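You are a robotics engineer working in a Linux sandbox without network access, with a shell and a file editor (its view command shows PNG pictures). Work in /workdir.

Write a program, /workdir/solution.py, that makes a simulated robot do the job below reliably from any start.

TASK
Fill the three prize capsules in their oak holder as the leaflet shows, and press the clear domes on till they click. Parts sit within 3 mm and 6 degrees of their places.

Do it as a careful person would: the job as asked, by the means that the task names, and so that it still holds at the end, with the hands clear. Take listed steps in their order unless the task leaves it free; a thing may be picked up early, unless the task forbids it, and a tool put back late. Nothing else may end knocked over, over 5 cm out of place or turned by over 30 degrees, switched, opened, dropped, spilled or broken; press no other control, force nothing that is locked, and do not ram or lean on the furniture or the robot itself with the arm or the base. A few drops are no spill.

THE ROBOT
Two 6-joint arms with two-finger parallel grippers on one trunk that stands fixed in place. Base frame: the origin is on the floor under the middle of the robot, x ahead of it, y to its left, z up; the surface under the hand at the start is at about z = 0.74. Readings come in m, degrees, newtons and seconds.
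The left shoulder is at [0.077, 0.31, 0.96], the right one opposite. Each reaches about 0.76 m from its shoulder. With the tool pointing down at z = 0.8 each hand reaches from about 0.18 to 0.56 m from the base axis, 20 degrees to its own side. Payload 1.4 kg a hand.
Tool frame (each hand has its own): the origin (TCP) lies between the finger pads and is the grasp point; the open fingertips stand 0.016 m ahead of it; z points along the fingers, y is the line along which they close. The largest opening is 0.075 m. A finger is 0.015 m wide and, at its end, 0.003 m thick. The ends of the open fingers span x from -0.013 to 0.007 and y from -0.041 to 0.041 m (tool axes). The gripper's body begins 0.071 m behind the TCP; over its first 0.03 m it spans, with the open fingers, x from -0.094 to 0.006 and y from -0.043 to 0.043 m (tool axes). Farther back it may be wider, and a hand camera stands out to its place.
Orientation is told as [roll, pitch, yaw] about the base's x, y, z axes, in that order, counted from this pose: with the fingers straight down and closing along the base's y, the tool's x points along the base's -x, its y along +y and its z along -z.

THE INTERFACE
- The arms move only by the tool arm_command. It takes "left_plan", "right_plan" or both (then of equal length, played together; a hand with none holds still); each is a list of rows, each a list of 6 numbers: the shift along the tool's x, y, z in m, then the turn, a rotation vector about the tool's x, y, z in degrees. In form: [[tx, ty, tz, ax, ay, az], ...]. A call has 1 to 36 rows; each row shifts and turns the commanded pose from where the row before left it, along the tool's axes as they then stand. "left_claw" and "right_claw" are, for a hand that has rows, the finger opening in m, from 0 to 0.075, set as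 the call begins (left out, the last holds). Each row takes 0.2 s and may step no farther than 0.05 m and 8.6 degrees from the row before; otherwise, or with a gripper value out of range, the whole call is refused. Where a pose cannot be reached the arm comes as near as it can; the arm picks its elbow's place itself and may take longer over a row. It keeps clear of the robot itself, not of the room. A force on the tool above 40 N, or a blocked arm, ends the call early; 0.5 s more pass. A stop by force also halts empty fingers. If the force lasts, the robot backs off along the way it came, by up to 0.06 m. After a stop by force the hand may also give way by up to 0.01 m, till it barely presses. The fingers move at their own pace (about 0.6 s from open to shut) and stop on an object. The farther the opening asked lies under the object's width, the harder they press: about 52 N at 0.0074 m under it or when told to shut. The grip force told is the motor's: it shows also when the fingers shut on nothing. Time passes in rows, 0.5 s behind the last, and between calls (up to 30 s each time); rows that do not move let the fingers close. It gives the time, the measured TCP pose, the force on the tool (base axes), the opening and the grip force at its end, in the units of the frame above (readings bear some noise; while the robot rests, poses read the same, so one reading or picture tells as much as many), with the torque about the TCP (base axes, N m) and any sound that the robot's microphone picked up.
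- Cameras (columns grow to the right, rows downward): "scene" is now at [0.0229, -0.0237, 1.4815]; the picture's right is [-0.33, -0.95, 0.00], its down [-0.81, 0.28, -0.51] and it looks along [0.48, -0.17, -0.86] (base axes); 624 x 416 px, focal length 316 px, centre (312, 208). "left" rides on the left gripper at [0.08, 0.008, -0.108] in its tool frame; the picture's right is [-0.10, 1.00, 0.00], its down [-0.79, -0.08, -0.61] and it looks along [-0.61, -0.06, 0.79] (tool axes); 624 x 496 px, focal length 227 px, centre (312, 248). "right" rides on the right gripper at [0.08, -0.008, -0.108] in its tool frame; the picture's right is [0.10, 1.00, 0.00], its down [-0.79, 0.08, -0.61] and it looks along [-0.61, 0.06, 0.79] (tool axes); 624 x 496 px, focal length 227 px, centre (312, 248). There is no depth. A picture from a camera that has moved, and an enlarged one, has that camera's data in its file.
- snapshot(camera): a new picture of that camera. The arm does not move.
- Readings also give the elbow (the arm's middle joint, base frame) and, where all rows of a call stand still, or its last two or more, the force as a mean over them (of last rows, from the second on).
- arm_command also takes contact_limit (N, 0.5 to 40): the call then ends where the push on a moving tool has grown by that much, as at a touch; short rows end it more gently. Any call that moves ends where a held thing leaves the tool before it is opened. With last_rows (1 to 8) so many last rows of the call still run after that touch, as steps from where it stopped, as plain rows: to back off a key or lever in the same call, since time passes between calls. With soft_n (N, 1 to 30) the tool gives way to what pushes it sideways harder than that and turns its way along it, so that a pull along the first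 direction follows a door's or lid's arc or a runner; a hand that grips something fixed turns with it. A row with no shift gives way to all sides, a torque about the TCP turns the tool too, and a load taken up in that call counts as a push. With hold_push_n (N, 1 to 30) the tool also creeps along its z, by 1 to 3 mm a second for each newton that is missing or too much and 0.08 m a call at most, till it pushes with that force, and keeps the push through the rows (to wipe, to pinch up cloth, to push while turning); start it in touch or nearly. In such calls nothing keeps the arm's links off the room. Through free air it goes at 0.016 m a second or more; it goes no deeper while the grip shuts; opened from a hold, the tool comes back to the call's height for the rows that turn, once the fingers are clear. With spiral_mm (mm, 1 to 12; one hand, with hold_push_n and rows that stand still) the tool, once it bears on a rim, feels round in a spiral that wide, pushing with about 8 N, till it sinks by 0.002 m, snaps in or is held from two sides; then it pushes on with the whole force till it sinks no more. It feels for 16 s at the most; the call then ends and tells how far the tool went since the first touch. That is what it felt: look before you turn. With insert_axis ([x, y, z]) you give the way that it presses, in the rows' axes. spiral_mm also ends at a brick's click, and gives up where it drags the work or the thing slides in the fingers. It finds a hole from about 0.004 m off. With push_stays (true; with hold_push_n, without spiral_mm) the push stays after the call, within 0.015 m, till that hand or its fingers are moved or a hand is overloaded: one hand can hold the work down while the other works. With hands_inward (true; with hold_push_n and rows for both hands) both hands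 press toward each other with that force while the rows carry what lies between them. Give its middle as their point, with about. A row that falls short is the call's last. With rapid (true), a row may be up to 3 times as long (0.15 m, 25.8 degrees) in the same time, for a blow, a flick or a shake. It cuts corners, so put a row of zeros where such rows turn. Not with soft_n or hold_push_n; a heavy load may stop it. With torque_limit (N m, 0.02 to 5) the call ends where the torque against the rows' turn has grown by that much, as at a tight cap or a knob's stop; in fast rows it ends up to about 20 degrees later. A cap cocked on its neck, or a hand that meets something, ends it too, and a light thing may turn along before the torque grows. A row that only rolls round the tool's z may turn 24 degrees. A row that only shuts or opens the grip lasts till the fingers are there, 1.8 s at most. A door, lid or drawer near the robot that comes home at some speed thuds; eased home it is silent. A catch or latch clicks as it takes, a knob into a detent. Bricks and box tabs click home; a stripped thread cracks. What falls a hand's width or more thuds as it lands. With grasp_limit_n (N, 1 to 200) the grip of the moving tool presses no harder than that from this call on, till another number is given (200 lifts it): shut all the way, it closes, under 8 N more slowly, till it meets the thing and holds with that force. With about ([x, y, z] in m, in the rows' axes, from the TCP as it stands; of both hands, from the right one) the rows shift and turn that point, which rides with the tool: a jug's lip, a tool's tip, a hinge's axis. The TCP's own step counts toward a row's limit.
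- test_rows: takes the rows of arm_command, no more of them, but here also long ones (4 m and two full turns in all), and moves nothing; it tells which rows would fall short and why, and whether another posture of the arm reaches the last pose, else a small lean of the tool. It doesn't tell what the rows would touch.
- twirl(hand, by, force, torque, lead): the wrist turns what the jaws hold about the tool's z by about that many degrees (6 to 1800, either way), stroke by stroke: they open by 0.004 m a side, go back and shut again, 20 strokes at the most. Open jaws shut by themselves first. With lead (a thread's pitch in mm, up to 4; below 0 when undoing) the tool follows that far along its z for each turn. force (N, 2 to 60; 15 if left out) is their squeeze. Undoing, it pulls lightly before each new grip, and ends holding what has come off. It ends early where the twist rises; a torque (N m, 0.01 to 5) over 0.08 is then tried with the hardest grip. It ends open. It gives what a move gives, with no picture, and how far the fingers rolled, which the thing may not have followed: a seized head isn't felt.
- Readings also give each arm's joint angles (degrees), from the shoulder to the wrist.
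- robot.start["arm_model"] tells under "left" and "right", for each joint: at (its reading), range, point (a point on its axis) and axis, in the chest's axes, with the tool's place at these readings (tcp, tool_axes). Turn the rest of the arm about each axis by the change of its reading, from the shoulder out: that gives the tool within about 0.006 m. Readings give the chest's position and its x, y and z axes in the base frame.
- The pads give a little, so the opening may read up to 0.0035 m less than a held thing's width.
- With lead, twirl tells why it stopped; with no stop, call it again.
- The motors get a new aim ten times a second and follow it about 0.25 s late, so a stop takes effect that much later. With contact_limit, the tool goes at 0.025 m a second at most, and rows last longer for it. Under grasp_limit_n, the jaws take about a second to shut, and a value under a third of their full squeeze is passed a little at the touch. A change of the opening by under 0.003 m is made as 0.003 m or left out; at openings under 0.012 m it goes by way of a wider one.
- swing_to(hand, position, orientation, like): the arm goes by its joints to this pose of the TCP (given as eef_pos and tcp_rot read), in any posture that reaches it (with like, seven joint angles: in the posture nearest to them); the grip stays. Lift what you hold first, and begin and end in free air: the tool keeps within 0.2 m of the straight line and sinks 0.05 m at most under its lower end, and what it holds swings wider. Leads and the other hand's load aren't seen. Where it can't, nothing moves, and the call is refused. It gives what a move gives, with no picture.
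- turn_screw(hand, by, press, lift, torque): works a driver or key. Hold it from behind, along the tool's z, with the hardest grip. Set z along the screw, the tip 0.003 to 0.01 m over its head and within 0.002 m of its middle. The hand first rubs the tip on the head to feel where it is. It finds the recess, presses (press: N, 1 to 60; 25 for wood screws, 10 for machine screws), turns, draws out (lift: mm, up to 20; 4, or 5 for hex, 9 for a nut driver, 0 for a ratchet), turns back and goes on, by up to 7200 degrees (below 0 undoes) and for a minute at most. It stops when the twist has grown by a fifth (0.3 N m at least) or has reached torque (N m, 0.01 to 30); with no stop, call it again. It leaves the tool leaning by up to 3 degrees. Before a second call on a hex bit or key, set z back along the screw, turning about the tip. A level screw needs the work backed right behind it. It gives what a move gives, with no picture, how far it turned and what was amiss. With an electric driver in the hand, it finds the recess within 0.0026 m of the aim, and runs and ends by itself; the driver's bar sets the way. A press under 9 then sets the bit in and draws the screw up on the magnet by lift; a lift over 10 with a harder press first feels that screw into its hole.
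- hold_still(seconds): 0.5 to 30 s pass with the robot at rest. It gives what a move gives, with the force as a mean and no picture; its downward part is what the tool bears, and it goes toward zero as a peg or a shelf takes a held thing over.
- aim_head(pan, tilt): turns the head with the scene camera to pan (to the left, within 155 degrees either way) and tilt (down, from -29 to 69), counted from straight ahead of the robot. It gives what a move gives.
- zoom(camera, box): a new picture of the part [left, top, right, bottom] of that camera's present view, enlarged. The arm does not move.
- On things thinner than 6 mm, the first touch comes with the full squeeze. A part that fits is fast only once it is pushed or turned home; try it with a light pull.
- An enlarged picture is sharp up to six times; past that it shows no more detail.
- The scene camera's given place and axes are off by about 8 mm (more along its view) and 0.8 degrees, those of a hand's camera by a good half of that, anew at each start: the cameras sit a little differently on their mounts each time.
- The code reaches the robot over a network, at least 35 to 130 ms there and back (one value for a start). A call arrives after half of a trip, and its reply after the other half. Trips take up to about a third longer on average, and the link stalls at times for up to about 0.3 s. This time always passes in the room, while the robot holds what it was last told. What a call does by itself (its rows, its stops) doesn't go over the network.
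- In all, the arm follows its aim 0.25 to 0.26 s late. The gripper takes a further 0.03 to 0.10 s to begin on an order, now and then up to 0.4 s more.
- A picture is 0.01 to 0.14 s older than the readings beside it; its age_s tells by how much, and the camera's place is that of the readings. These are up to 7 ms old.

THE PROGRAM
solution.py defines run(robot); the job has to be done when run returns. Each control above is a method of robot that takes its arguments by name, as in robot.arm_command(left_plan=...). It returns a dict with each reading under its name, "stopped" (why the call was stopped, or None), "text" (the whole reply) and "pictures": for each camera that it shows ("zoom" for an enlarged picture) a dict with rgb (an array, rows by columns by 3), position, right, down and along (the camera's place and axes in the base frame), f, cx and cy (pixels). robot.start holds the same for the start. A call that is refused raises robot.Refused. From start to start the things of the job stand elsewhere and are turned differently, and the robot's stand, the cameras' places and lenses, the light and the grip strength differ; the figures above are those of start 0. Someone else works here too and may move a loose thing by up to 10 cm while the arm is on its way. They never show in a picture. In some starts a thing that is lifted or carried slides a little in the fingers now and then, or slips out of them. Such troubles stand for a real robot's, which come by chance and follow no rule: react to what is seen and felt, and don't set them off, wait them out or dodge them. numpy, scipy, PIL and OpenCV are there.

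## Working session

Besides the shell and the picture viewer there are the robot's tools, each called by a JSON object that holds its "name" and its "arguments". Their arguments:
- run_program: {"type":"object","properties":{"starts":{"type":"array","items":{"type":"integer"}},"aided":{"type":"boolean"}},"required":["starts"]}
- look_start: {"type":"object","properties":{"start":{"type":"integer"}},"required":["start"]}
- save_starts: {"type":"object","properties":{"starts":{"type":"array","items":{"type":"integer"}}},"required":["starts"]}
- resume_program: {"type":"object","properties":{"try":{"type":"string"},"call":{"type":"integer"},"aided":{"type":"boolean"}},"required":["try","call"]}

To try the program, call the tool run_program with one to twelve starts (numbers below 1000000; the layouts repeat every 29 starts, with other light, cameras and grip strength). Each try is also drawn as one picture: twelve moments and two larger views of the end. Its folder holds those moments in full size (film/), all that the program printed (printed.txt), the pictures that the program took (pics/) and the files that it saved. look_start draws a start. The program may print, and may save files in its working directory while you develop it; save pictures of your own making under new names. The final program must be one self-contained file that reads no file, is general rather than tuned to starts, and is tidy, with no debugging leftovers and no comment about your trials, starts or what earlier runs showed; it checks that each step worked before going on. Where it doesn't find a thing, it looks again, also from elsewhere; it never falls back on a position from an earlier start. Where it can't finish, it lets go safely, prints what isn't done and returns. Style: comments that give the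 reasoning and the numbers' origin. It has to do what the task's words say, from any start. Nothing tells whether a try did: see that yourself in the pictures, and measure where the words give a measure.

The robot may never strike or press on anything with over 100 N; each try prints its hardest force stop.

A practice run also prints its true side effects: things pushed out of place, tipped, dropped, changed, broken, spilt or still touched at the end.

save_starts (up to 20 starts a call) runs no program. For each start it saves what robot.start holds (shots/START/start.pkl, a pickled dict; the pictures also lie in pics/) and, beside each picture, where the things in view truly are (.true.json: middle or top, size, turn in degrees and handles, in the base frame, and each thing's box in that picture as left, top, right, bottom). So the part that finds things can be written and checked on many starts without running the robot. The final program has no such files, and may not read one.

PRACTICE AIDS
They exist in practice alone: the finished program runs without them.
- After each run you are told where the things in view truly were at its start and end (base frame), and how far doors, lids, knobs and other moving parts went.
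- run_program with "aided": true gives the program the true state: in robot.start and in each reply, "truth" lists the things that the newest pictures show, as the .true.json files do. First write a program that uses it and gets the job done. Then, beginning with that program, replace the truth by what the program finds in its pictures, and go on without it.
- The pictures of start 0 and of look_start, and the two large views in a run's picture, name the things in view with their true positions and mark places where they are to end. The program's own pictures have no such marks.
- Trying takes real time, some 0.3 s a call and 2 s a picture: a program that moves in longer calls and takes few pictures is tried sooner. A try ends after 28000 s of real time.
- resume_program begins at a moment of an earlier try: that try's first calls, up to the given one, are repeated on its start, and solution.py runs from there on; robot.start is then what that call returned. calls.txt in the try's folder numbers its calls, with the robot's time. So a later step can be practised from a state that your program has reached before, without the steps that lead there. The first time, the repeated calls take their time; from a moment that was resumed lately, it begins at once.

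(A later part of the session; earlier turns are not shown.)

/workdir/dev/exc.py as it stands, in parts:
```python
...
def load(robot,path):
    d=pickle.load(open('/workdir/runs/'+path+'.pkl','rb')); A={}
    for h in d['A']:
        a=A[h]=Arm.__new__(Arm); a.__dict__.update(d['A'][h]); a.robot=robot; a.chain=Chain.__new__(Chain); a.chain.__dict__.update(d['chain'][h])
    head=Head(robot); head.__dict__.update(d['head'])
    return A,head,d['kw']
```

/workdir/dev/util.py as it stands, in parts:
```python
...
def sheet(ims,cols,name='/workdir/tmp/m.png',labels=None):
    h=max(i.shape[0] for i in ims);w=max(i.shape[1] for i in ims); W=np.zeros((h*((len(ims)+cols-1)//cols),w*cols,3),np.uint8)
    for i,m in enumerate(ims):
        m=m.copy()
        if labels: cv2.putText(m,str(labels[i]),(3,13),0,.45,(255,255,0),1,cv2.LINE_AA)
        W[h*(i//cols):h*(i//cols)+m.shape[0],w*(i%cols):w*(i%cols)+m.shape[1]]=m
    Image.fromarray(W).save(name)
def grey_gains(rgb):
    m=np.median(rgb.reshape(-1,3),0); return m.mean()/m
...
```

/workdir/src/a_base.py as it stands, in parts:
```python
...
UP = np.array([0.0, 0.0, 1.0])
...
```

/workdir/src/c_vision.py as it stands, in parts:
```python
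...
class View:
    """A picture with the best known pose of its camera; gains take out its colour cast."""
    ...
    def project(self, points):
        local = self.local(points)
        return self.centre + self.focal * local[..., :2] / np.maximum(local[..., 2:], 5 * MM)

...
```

View /workdir/tmp/m.png

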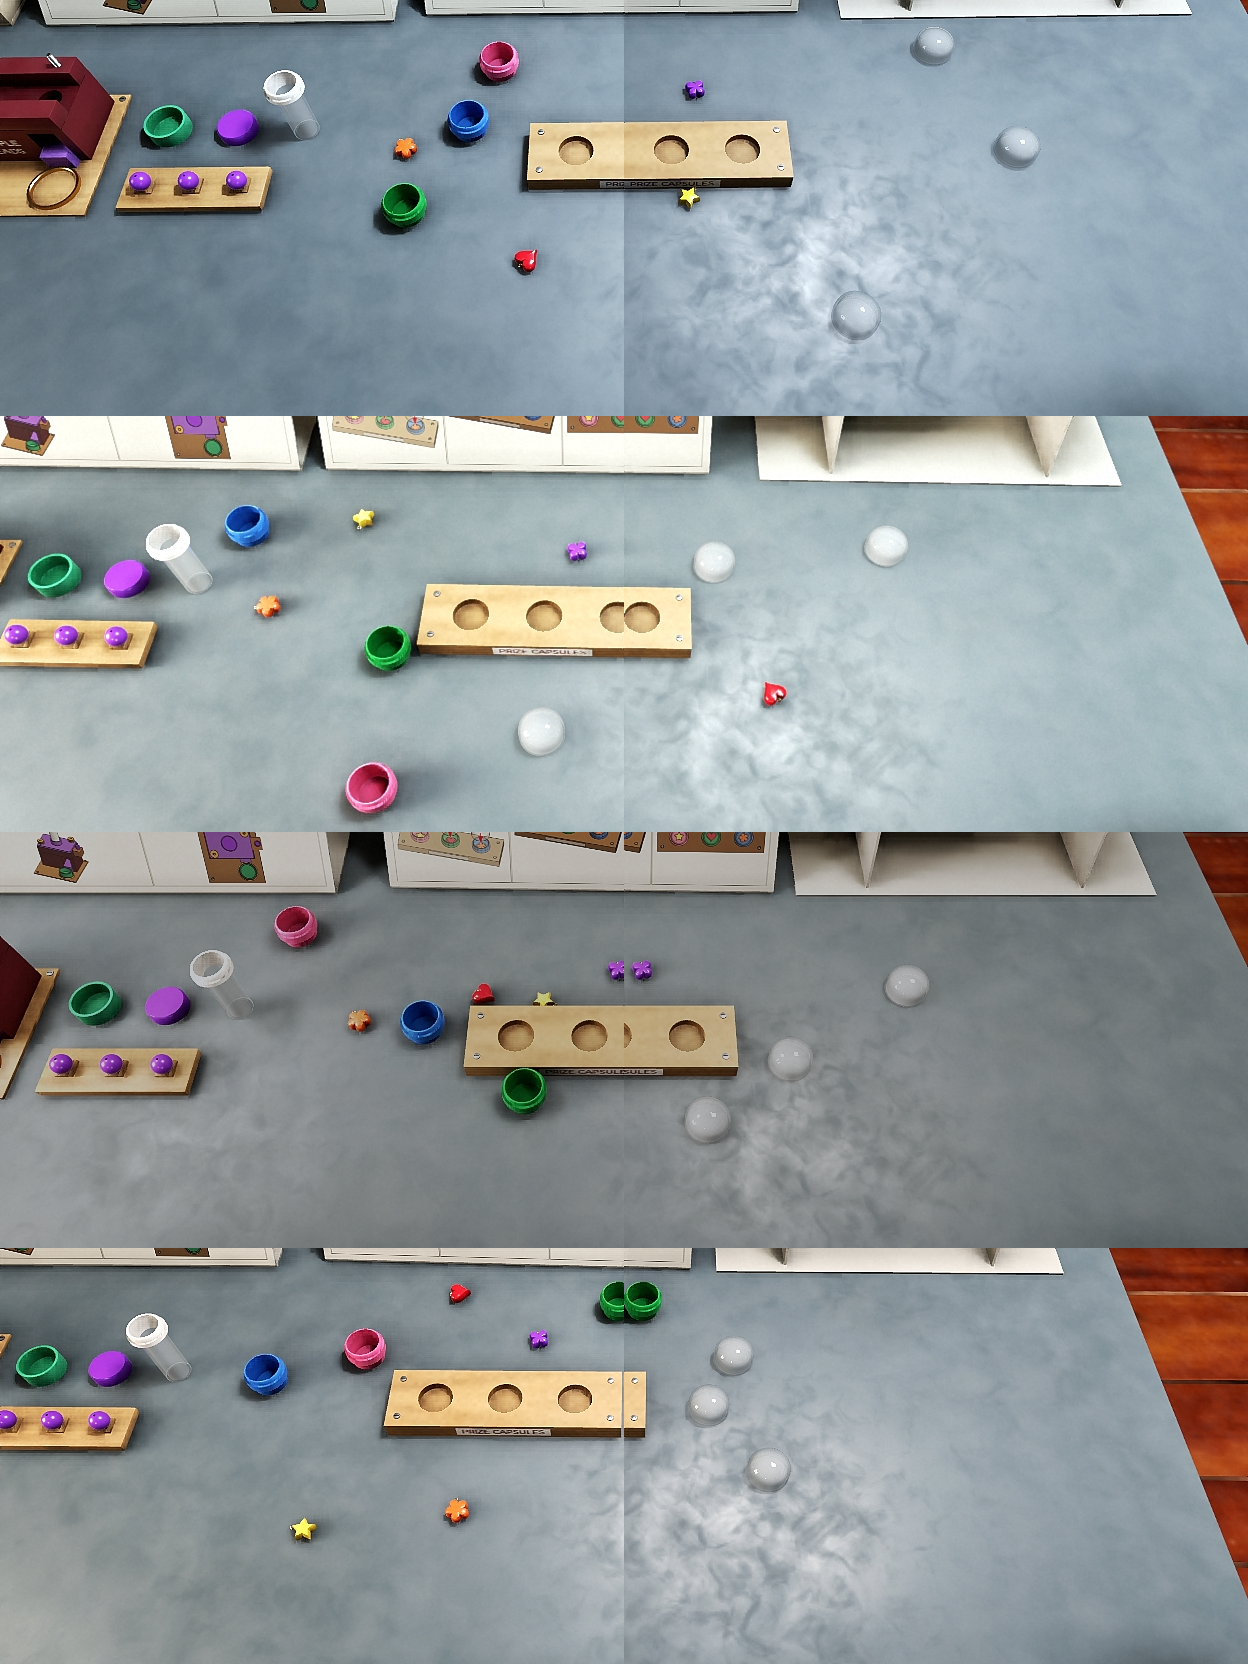

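```bash
cd /workdir && cat > t28.py <<'EOF'
exec(open('dev/util.py').read())
ims=[];lab=[]
TC=pickle.load(open('tmp/scenetrue.pkl','rb')); print(type(TC), list(TC)[:3] if isinstance(TC,dict) else len(TC))
for s in range(29,41):
    L=pickle.load(open(f'runs/008_start{s}/log.pkl','rb'))
    for t,p in L['close']:
        if 'charm' not in t['name']: continue
        v=View(p,TC[s],grey_gains(p['rgb'])); c=v.project(np.array(t['centre']))
        ims.append(cv2.resize(cv2.getRectSubPix(np.clip(v.rgb,0,255).astype(np.uint8),(90,90),(float(c[0]),float(c[1]))),None,fx=2.3,fy=2.3,interpolation=cv2.INTER_CUBIC)); lab.append(f"{s} {(t['yaw']+90+180)%360-180:.0f}")
sheet(ims,9,labels=lab)
EOF
python3 t28.py
```

```text
<class 'dict'> [29, 30, 31]Traceback (most recent call last):
  File "/workdir/t28.py", line 8, in <module>
    v=View(p,TC[s],grey_gains(p['rgb'])); c=v.project(np.array(t['centre']))
                                            ~~~~~~~~~^^^^^^^^^^^^^^^^^^^^^^^
  File "/workdir/src/c_vision.py", line 51, in project
    local = self.local(points)
  File "/workdir/src/c_vision.py", line 48, in local
    return (np.asarray(points) - self.camera[:3, 3]) @ self.camera[:3, :3]
                                 ~~~~~~~~~~~^^^^^^^
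TypeError: tuple indices must be integers or slices, not tuple
```

View /workdir/tmp/m.png

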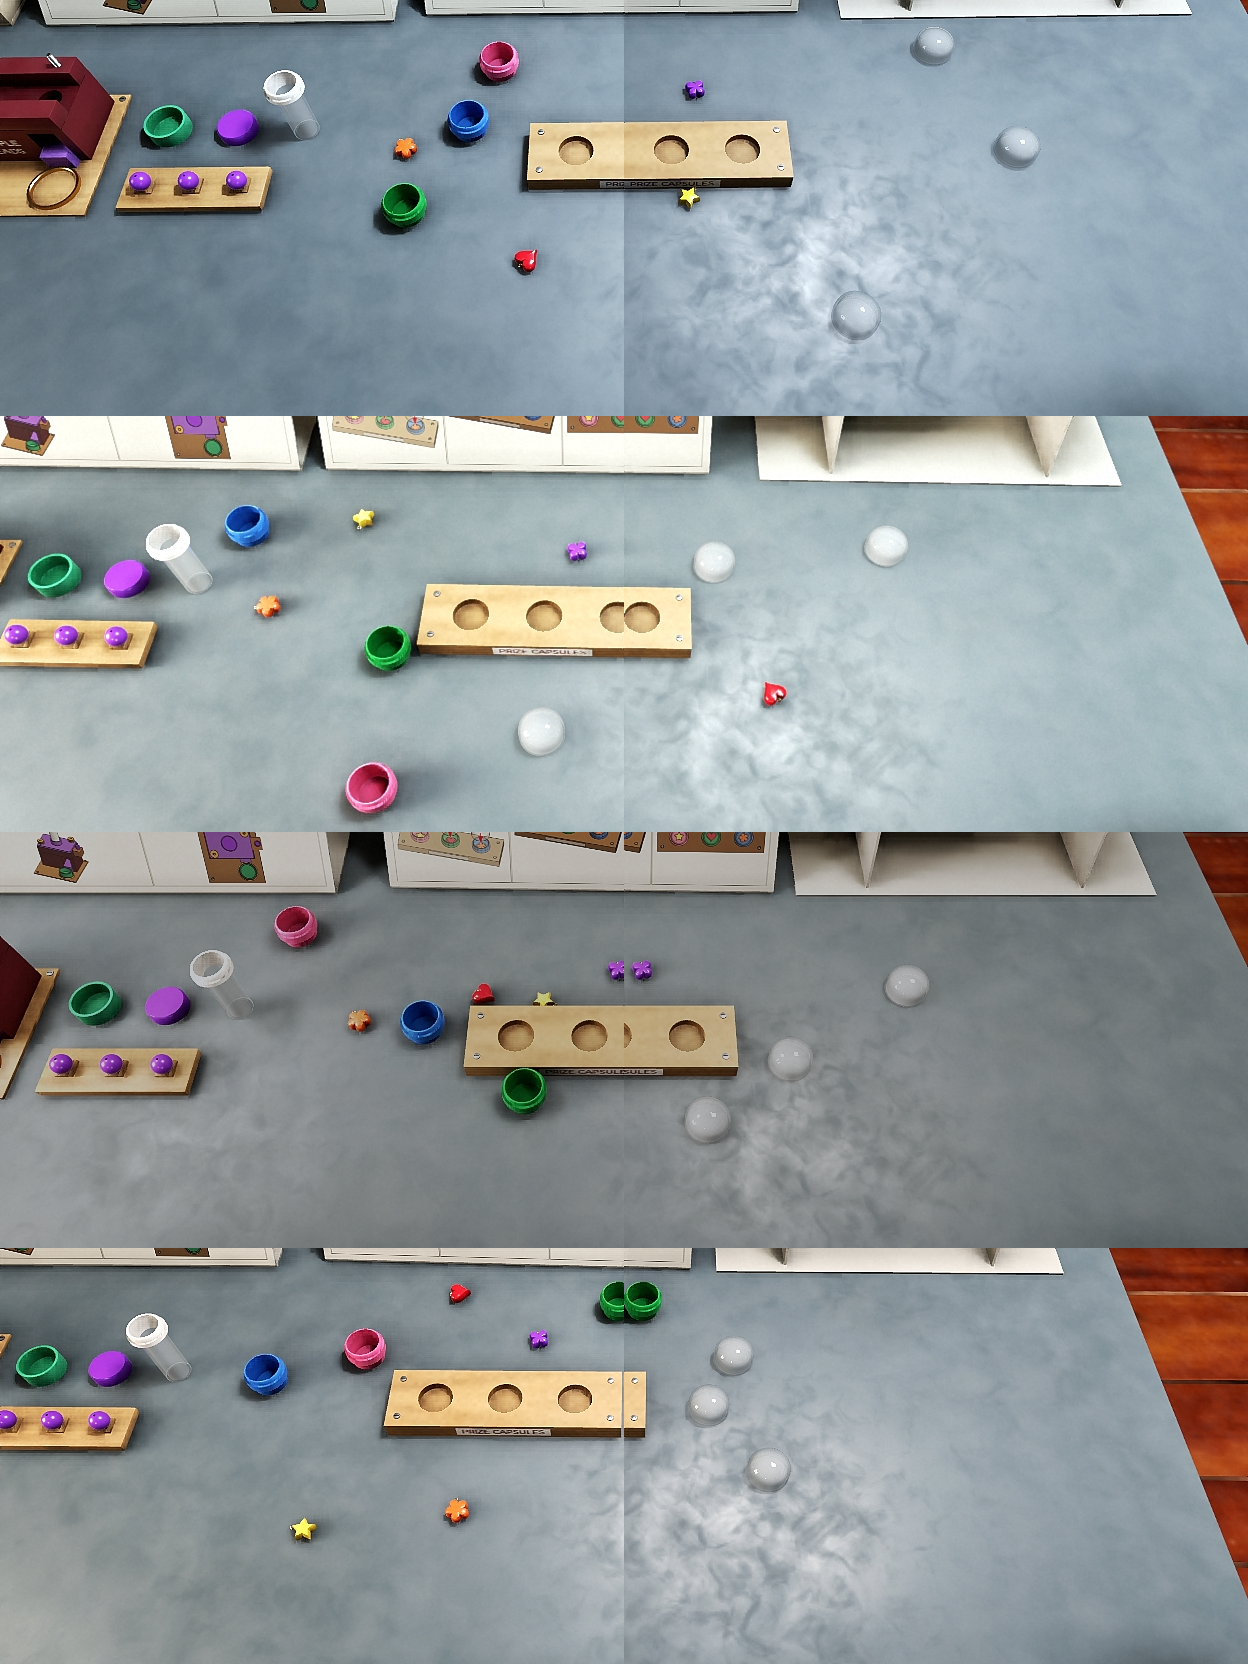

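```bash
cd /workdir && python3 -c "
import pickle;T=pickle.load(open('tmp/scenetrue.pkl','rb'));print(T[29])"; sed -i 's/View(p,TC\[s\],/View(p,TC[s][0],/' t28.py && python3 t28.py
```

```text
(array([[ 1.        ,  0.        ,  0.        ,  0.51108667],
       [ 0.        ,  1.        ,  0.        , -0.03032887],
       [ 0.        ,  0.        ,  1.        ,  0.74      ],
       [ 0.        ,  0.        ,  0.        ,  1.        ]]), array([[-0.00526296, -0.84552847,  0.53390441,  0.02389347],
       [-0.99983756,  0.01365309,  0.01176609, -0.00329451],
       [-0.01723801, -0.53375575, -0.84546298,  1.47471814],
       [ 0.        ,  0.        ,  0.        ,  1.        ]]), array([1.12280702, 0.98651252, 0.91265597]), [{'name': 'capsule cup', 'centre': [0.637, 0.135, 0.754], 'size': [0.044, 0.044, 0.028], 'yaw': -1.0, 'tilt': 0, 'foot_top_z': [0.74, 0.768]}, {'name': 'puffy star charm', 'centre': [0.46, -0.048, 0.746], 'size': [0.023, 0.022, 0.012], 'yaw': -119.0, 'tilt': 0, 'foot_top_z': [0.74, 0.752]}, {'name': 'capsule cup', 'centre': [0.448, 0.219, 0.754], 'size': [0.044, 0.044, 0.028], 'yaw': 127.0, 'tilt': 0, 'foot_top_z': [0.74, 0.768]}, {'name': 'puffy heart charm', 'centre': [0.39, 0.09, 0.746], 'size': [0.023, 0.023, 0.012], 'yaw': 45.0, 'tilt': 0, 'foot_top_z': [0.74, 0.752]}, {'name': 'capsule cup', 'centre': [0.554, 0.163, 0.754], 'size': [0.044, 0.044, 0.028], 'yaw': -105.0, 'tilt': 0, 'foot_top_z': [0.74, 0.768]}, {'name': 'puffy flower charm', 'centre': [0.524, 0.231, 0.746], 'size': [0.023, 0.023, 0.012], 'yaw': -58.0, 'tilt': 0, 'foot_top_z': [0.74, 0.752]}, {'name': 'capsule dome', 'centre': [0.516, -0.4, 0.754], 'size': [0.044, 0.044, 0.028], 'yaw': -139.0, 'tilt': 0, 'foot_top_z': [0.74, 0.768]}, {'name': 'capsule dome', 'centre': [0.659, -0.34,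 0.754], 'size': [0.044, 0.044, 0.028], 'yaw': -102.0, 'tilt': 0, 'foot_top_z': [0.74, 0.768]}, {'name': 'capsule dome', 'centre': [0.326, -0.2, 0.754], 'size': [0.044, 0.044, 0.028], 'yaw': -52.0, 'tilt': 0, 'foot_top_z': [0.74, 0.768]}, {'name': 'gumball bead', 'centre': [0.475, 0.495, 0.764], 'size': [0.02, 0.02, 0.02], 'yaw': -90.0, 'tilt': 0, 'foot_top_z': [0.754, 0.774]}, {'name': 'gumball bead', 'centre': [0.475, 0.445, 0.764], 'size': [0.02, 0.02, 0.02], 'yaw': -90.0, 'tilt': 0, 'foot_top_z': [0.754, 0.774]}, {'name': 'bead rest', 'centre': [0.475, 0.445, 0.747], 'size': [0.15, 0.05, 0.015], 'yaw': -90.0, 'tilt': 0, 'foot_top_z': [0.74, 0.755]}, {'name': 'gumball bead', 'centre': [0.475, 0.395, 0.764], 'size': [0.02, 0.02, 0.02], 'yaw': -90.0, 'tilt': 0, 'foot_top_z': [0.754, 0.774]}, {'name': 'catch cup', 'centre': [0.555, 0.495, 0.749], 'size': [0.044, 0.044, 0.019], 'yaw': -90.0, 'tilt': 0, 'foot_top_z': [0.74, 0.759]}, {'name': 'dispenser lid', 'centre': [0.555, 0.42, 0.746], 'size': [0.042, 0.042, 0.013], 'yaw': -90.0, 'tilt': 0, 'foot_top_z': [0.74, 0.753]}, {'name': 'dispenser tube', 'centre': [0.555, 0.345, 0.781], 'size': [0.04, 0.04, 0.082], 'yaw': -90.0, 'tilt': 0, 'foot_top_z': [0.74, 0.822]}])
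<class 'dict'> [29, 30, 31]
```

```bash
cd /workdir && sed -i 's/View(p,TC\[s\]\[0\],/View(p,TC[s][1],/; s/; print(type(TC).*$//' t28.py && python3 t28.py
```

```text
(no output)
```

View /workdir/tmp/m.png

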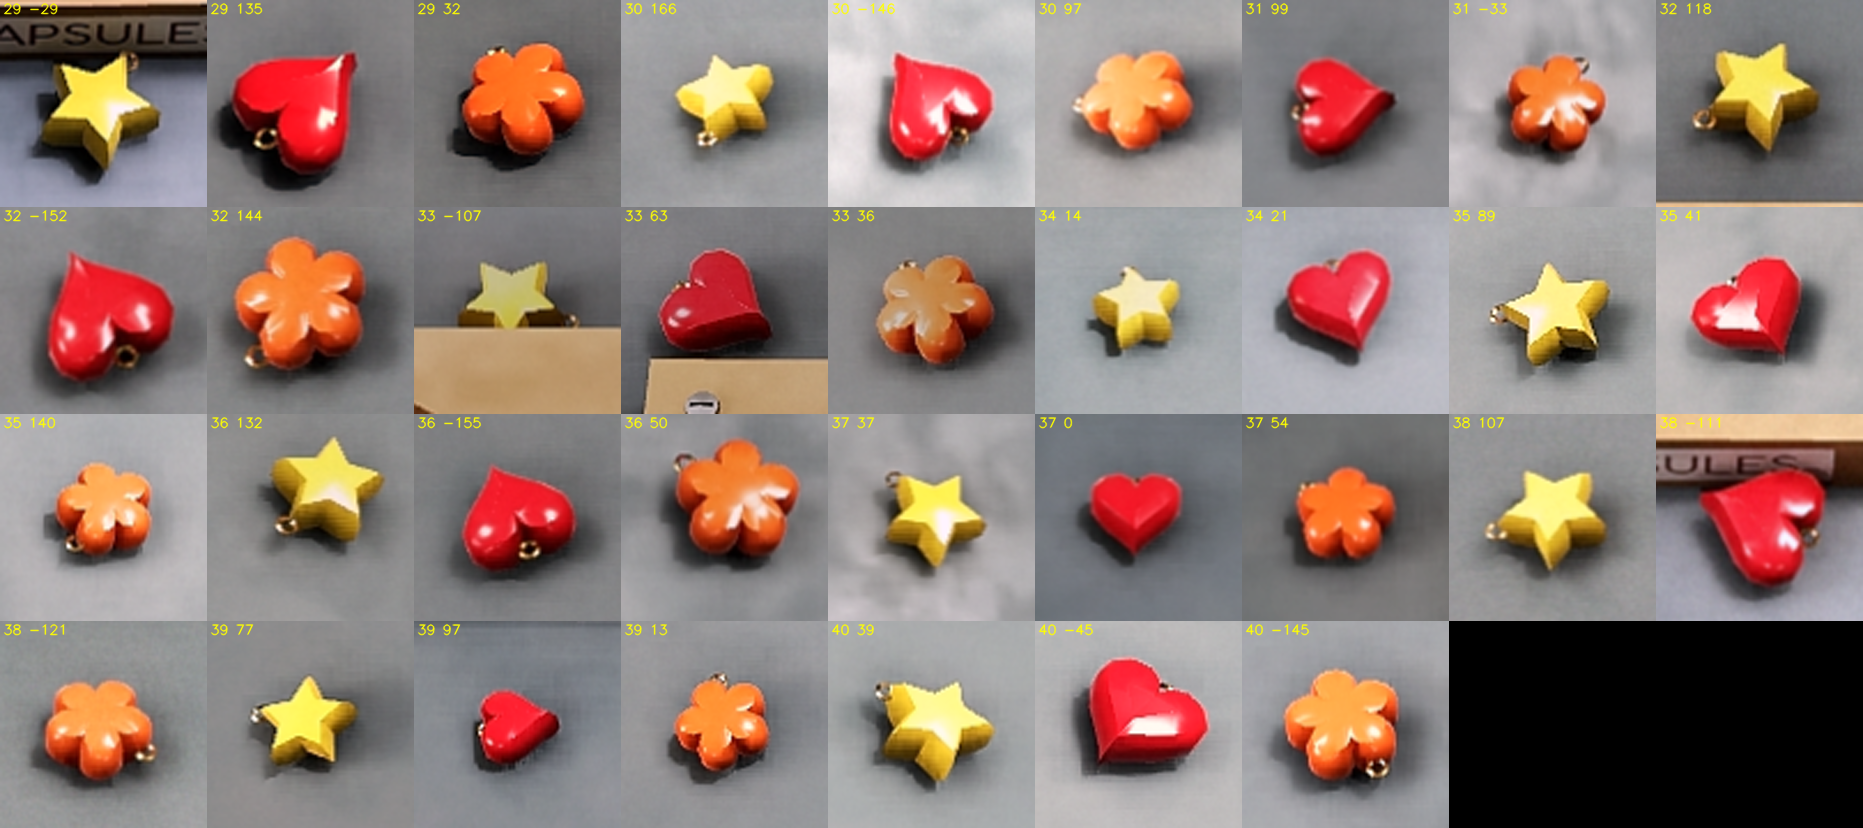

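```bash
cd /workdir && cat > t28.py <<'EOF'
exec(open('dev/util.py').read())
ims=[]
L=pickle.load(open('runs/015_start0/log.pkl','rb')); L2=pickle.load(open('runs/013_start0/log.pkl','rb'))
for tag,n,z,C,G,w,bl,*_ in [L[0],L[4]]+[l for l in L2 if l[1]=='dome'][:2]:
    v=View(z,C,G); c=v.project(w[:3,3]+UP*.012); im=np.clip(v.rgb,0,255)
    im=cv2.getRectSubPix(im.astype(np.uint8),(300,300),(float(c[0]),float(c[1]))).astype(np.float32); im=np.clip((im-90)*1.55,0,255).astype(np.uint8)
    ims.append(cv2.resize(im,None,fx=2.2,fy=2.2,interpolation=cv2.INTER_CUBIC))
sheet(ims,2)
EOF
python3 t28.py
```

```text
(no output)
```

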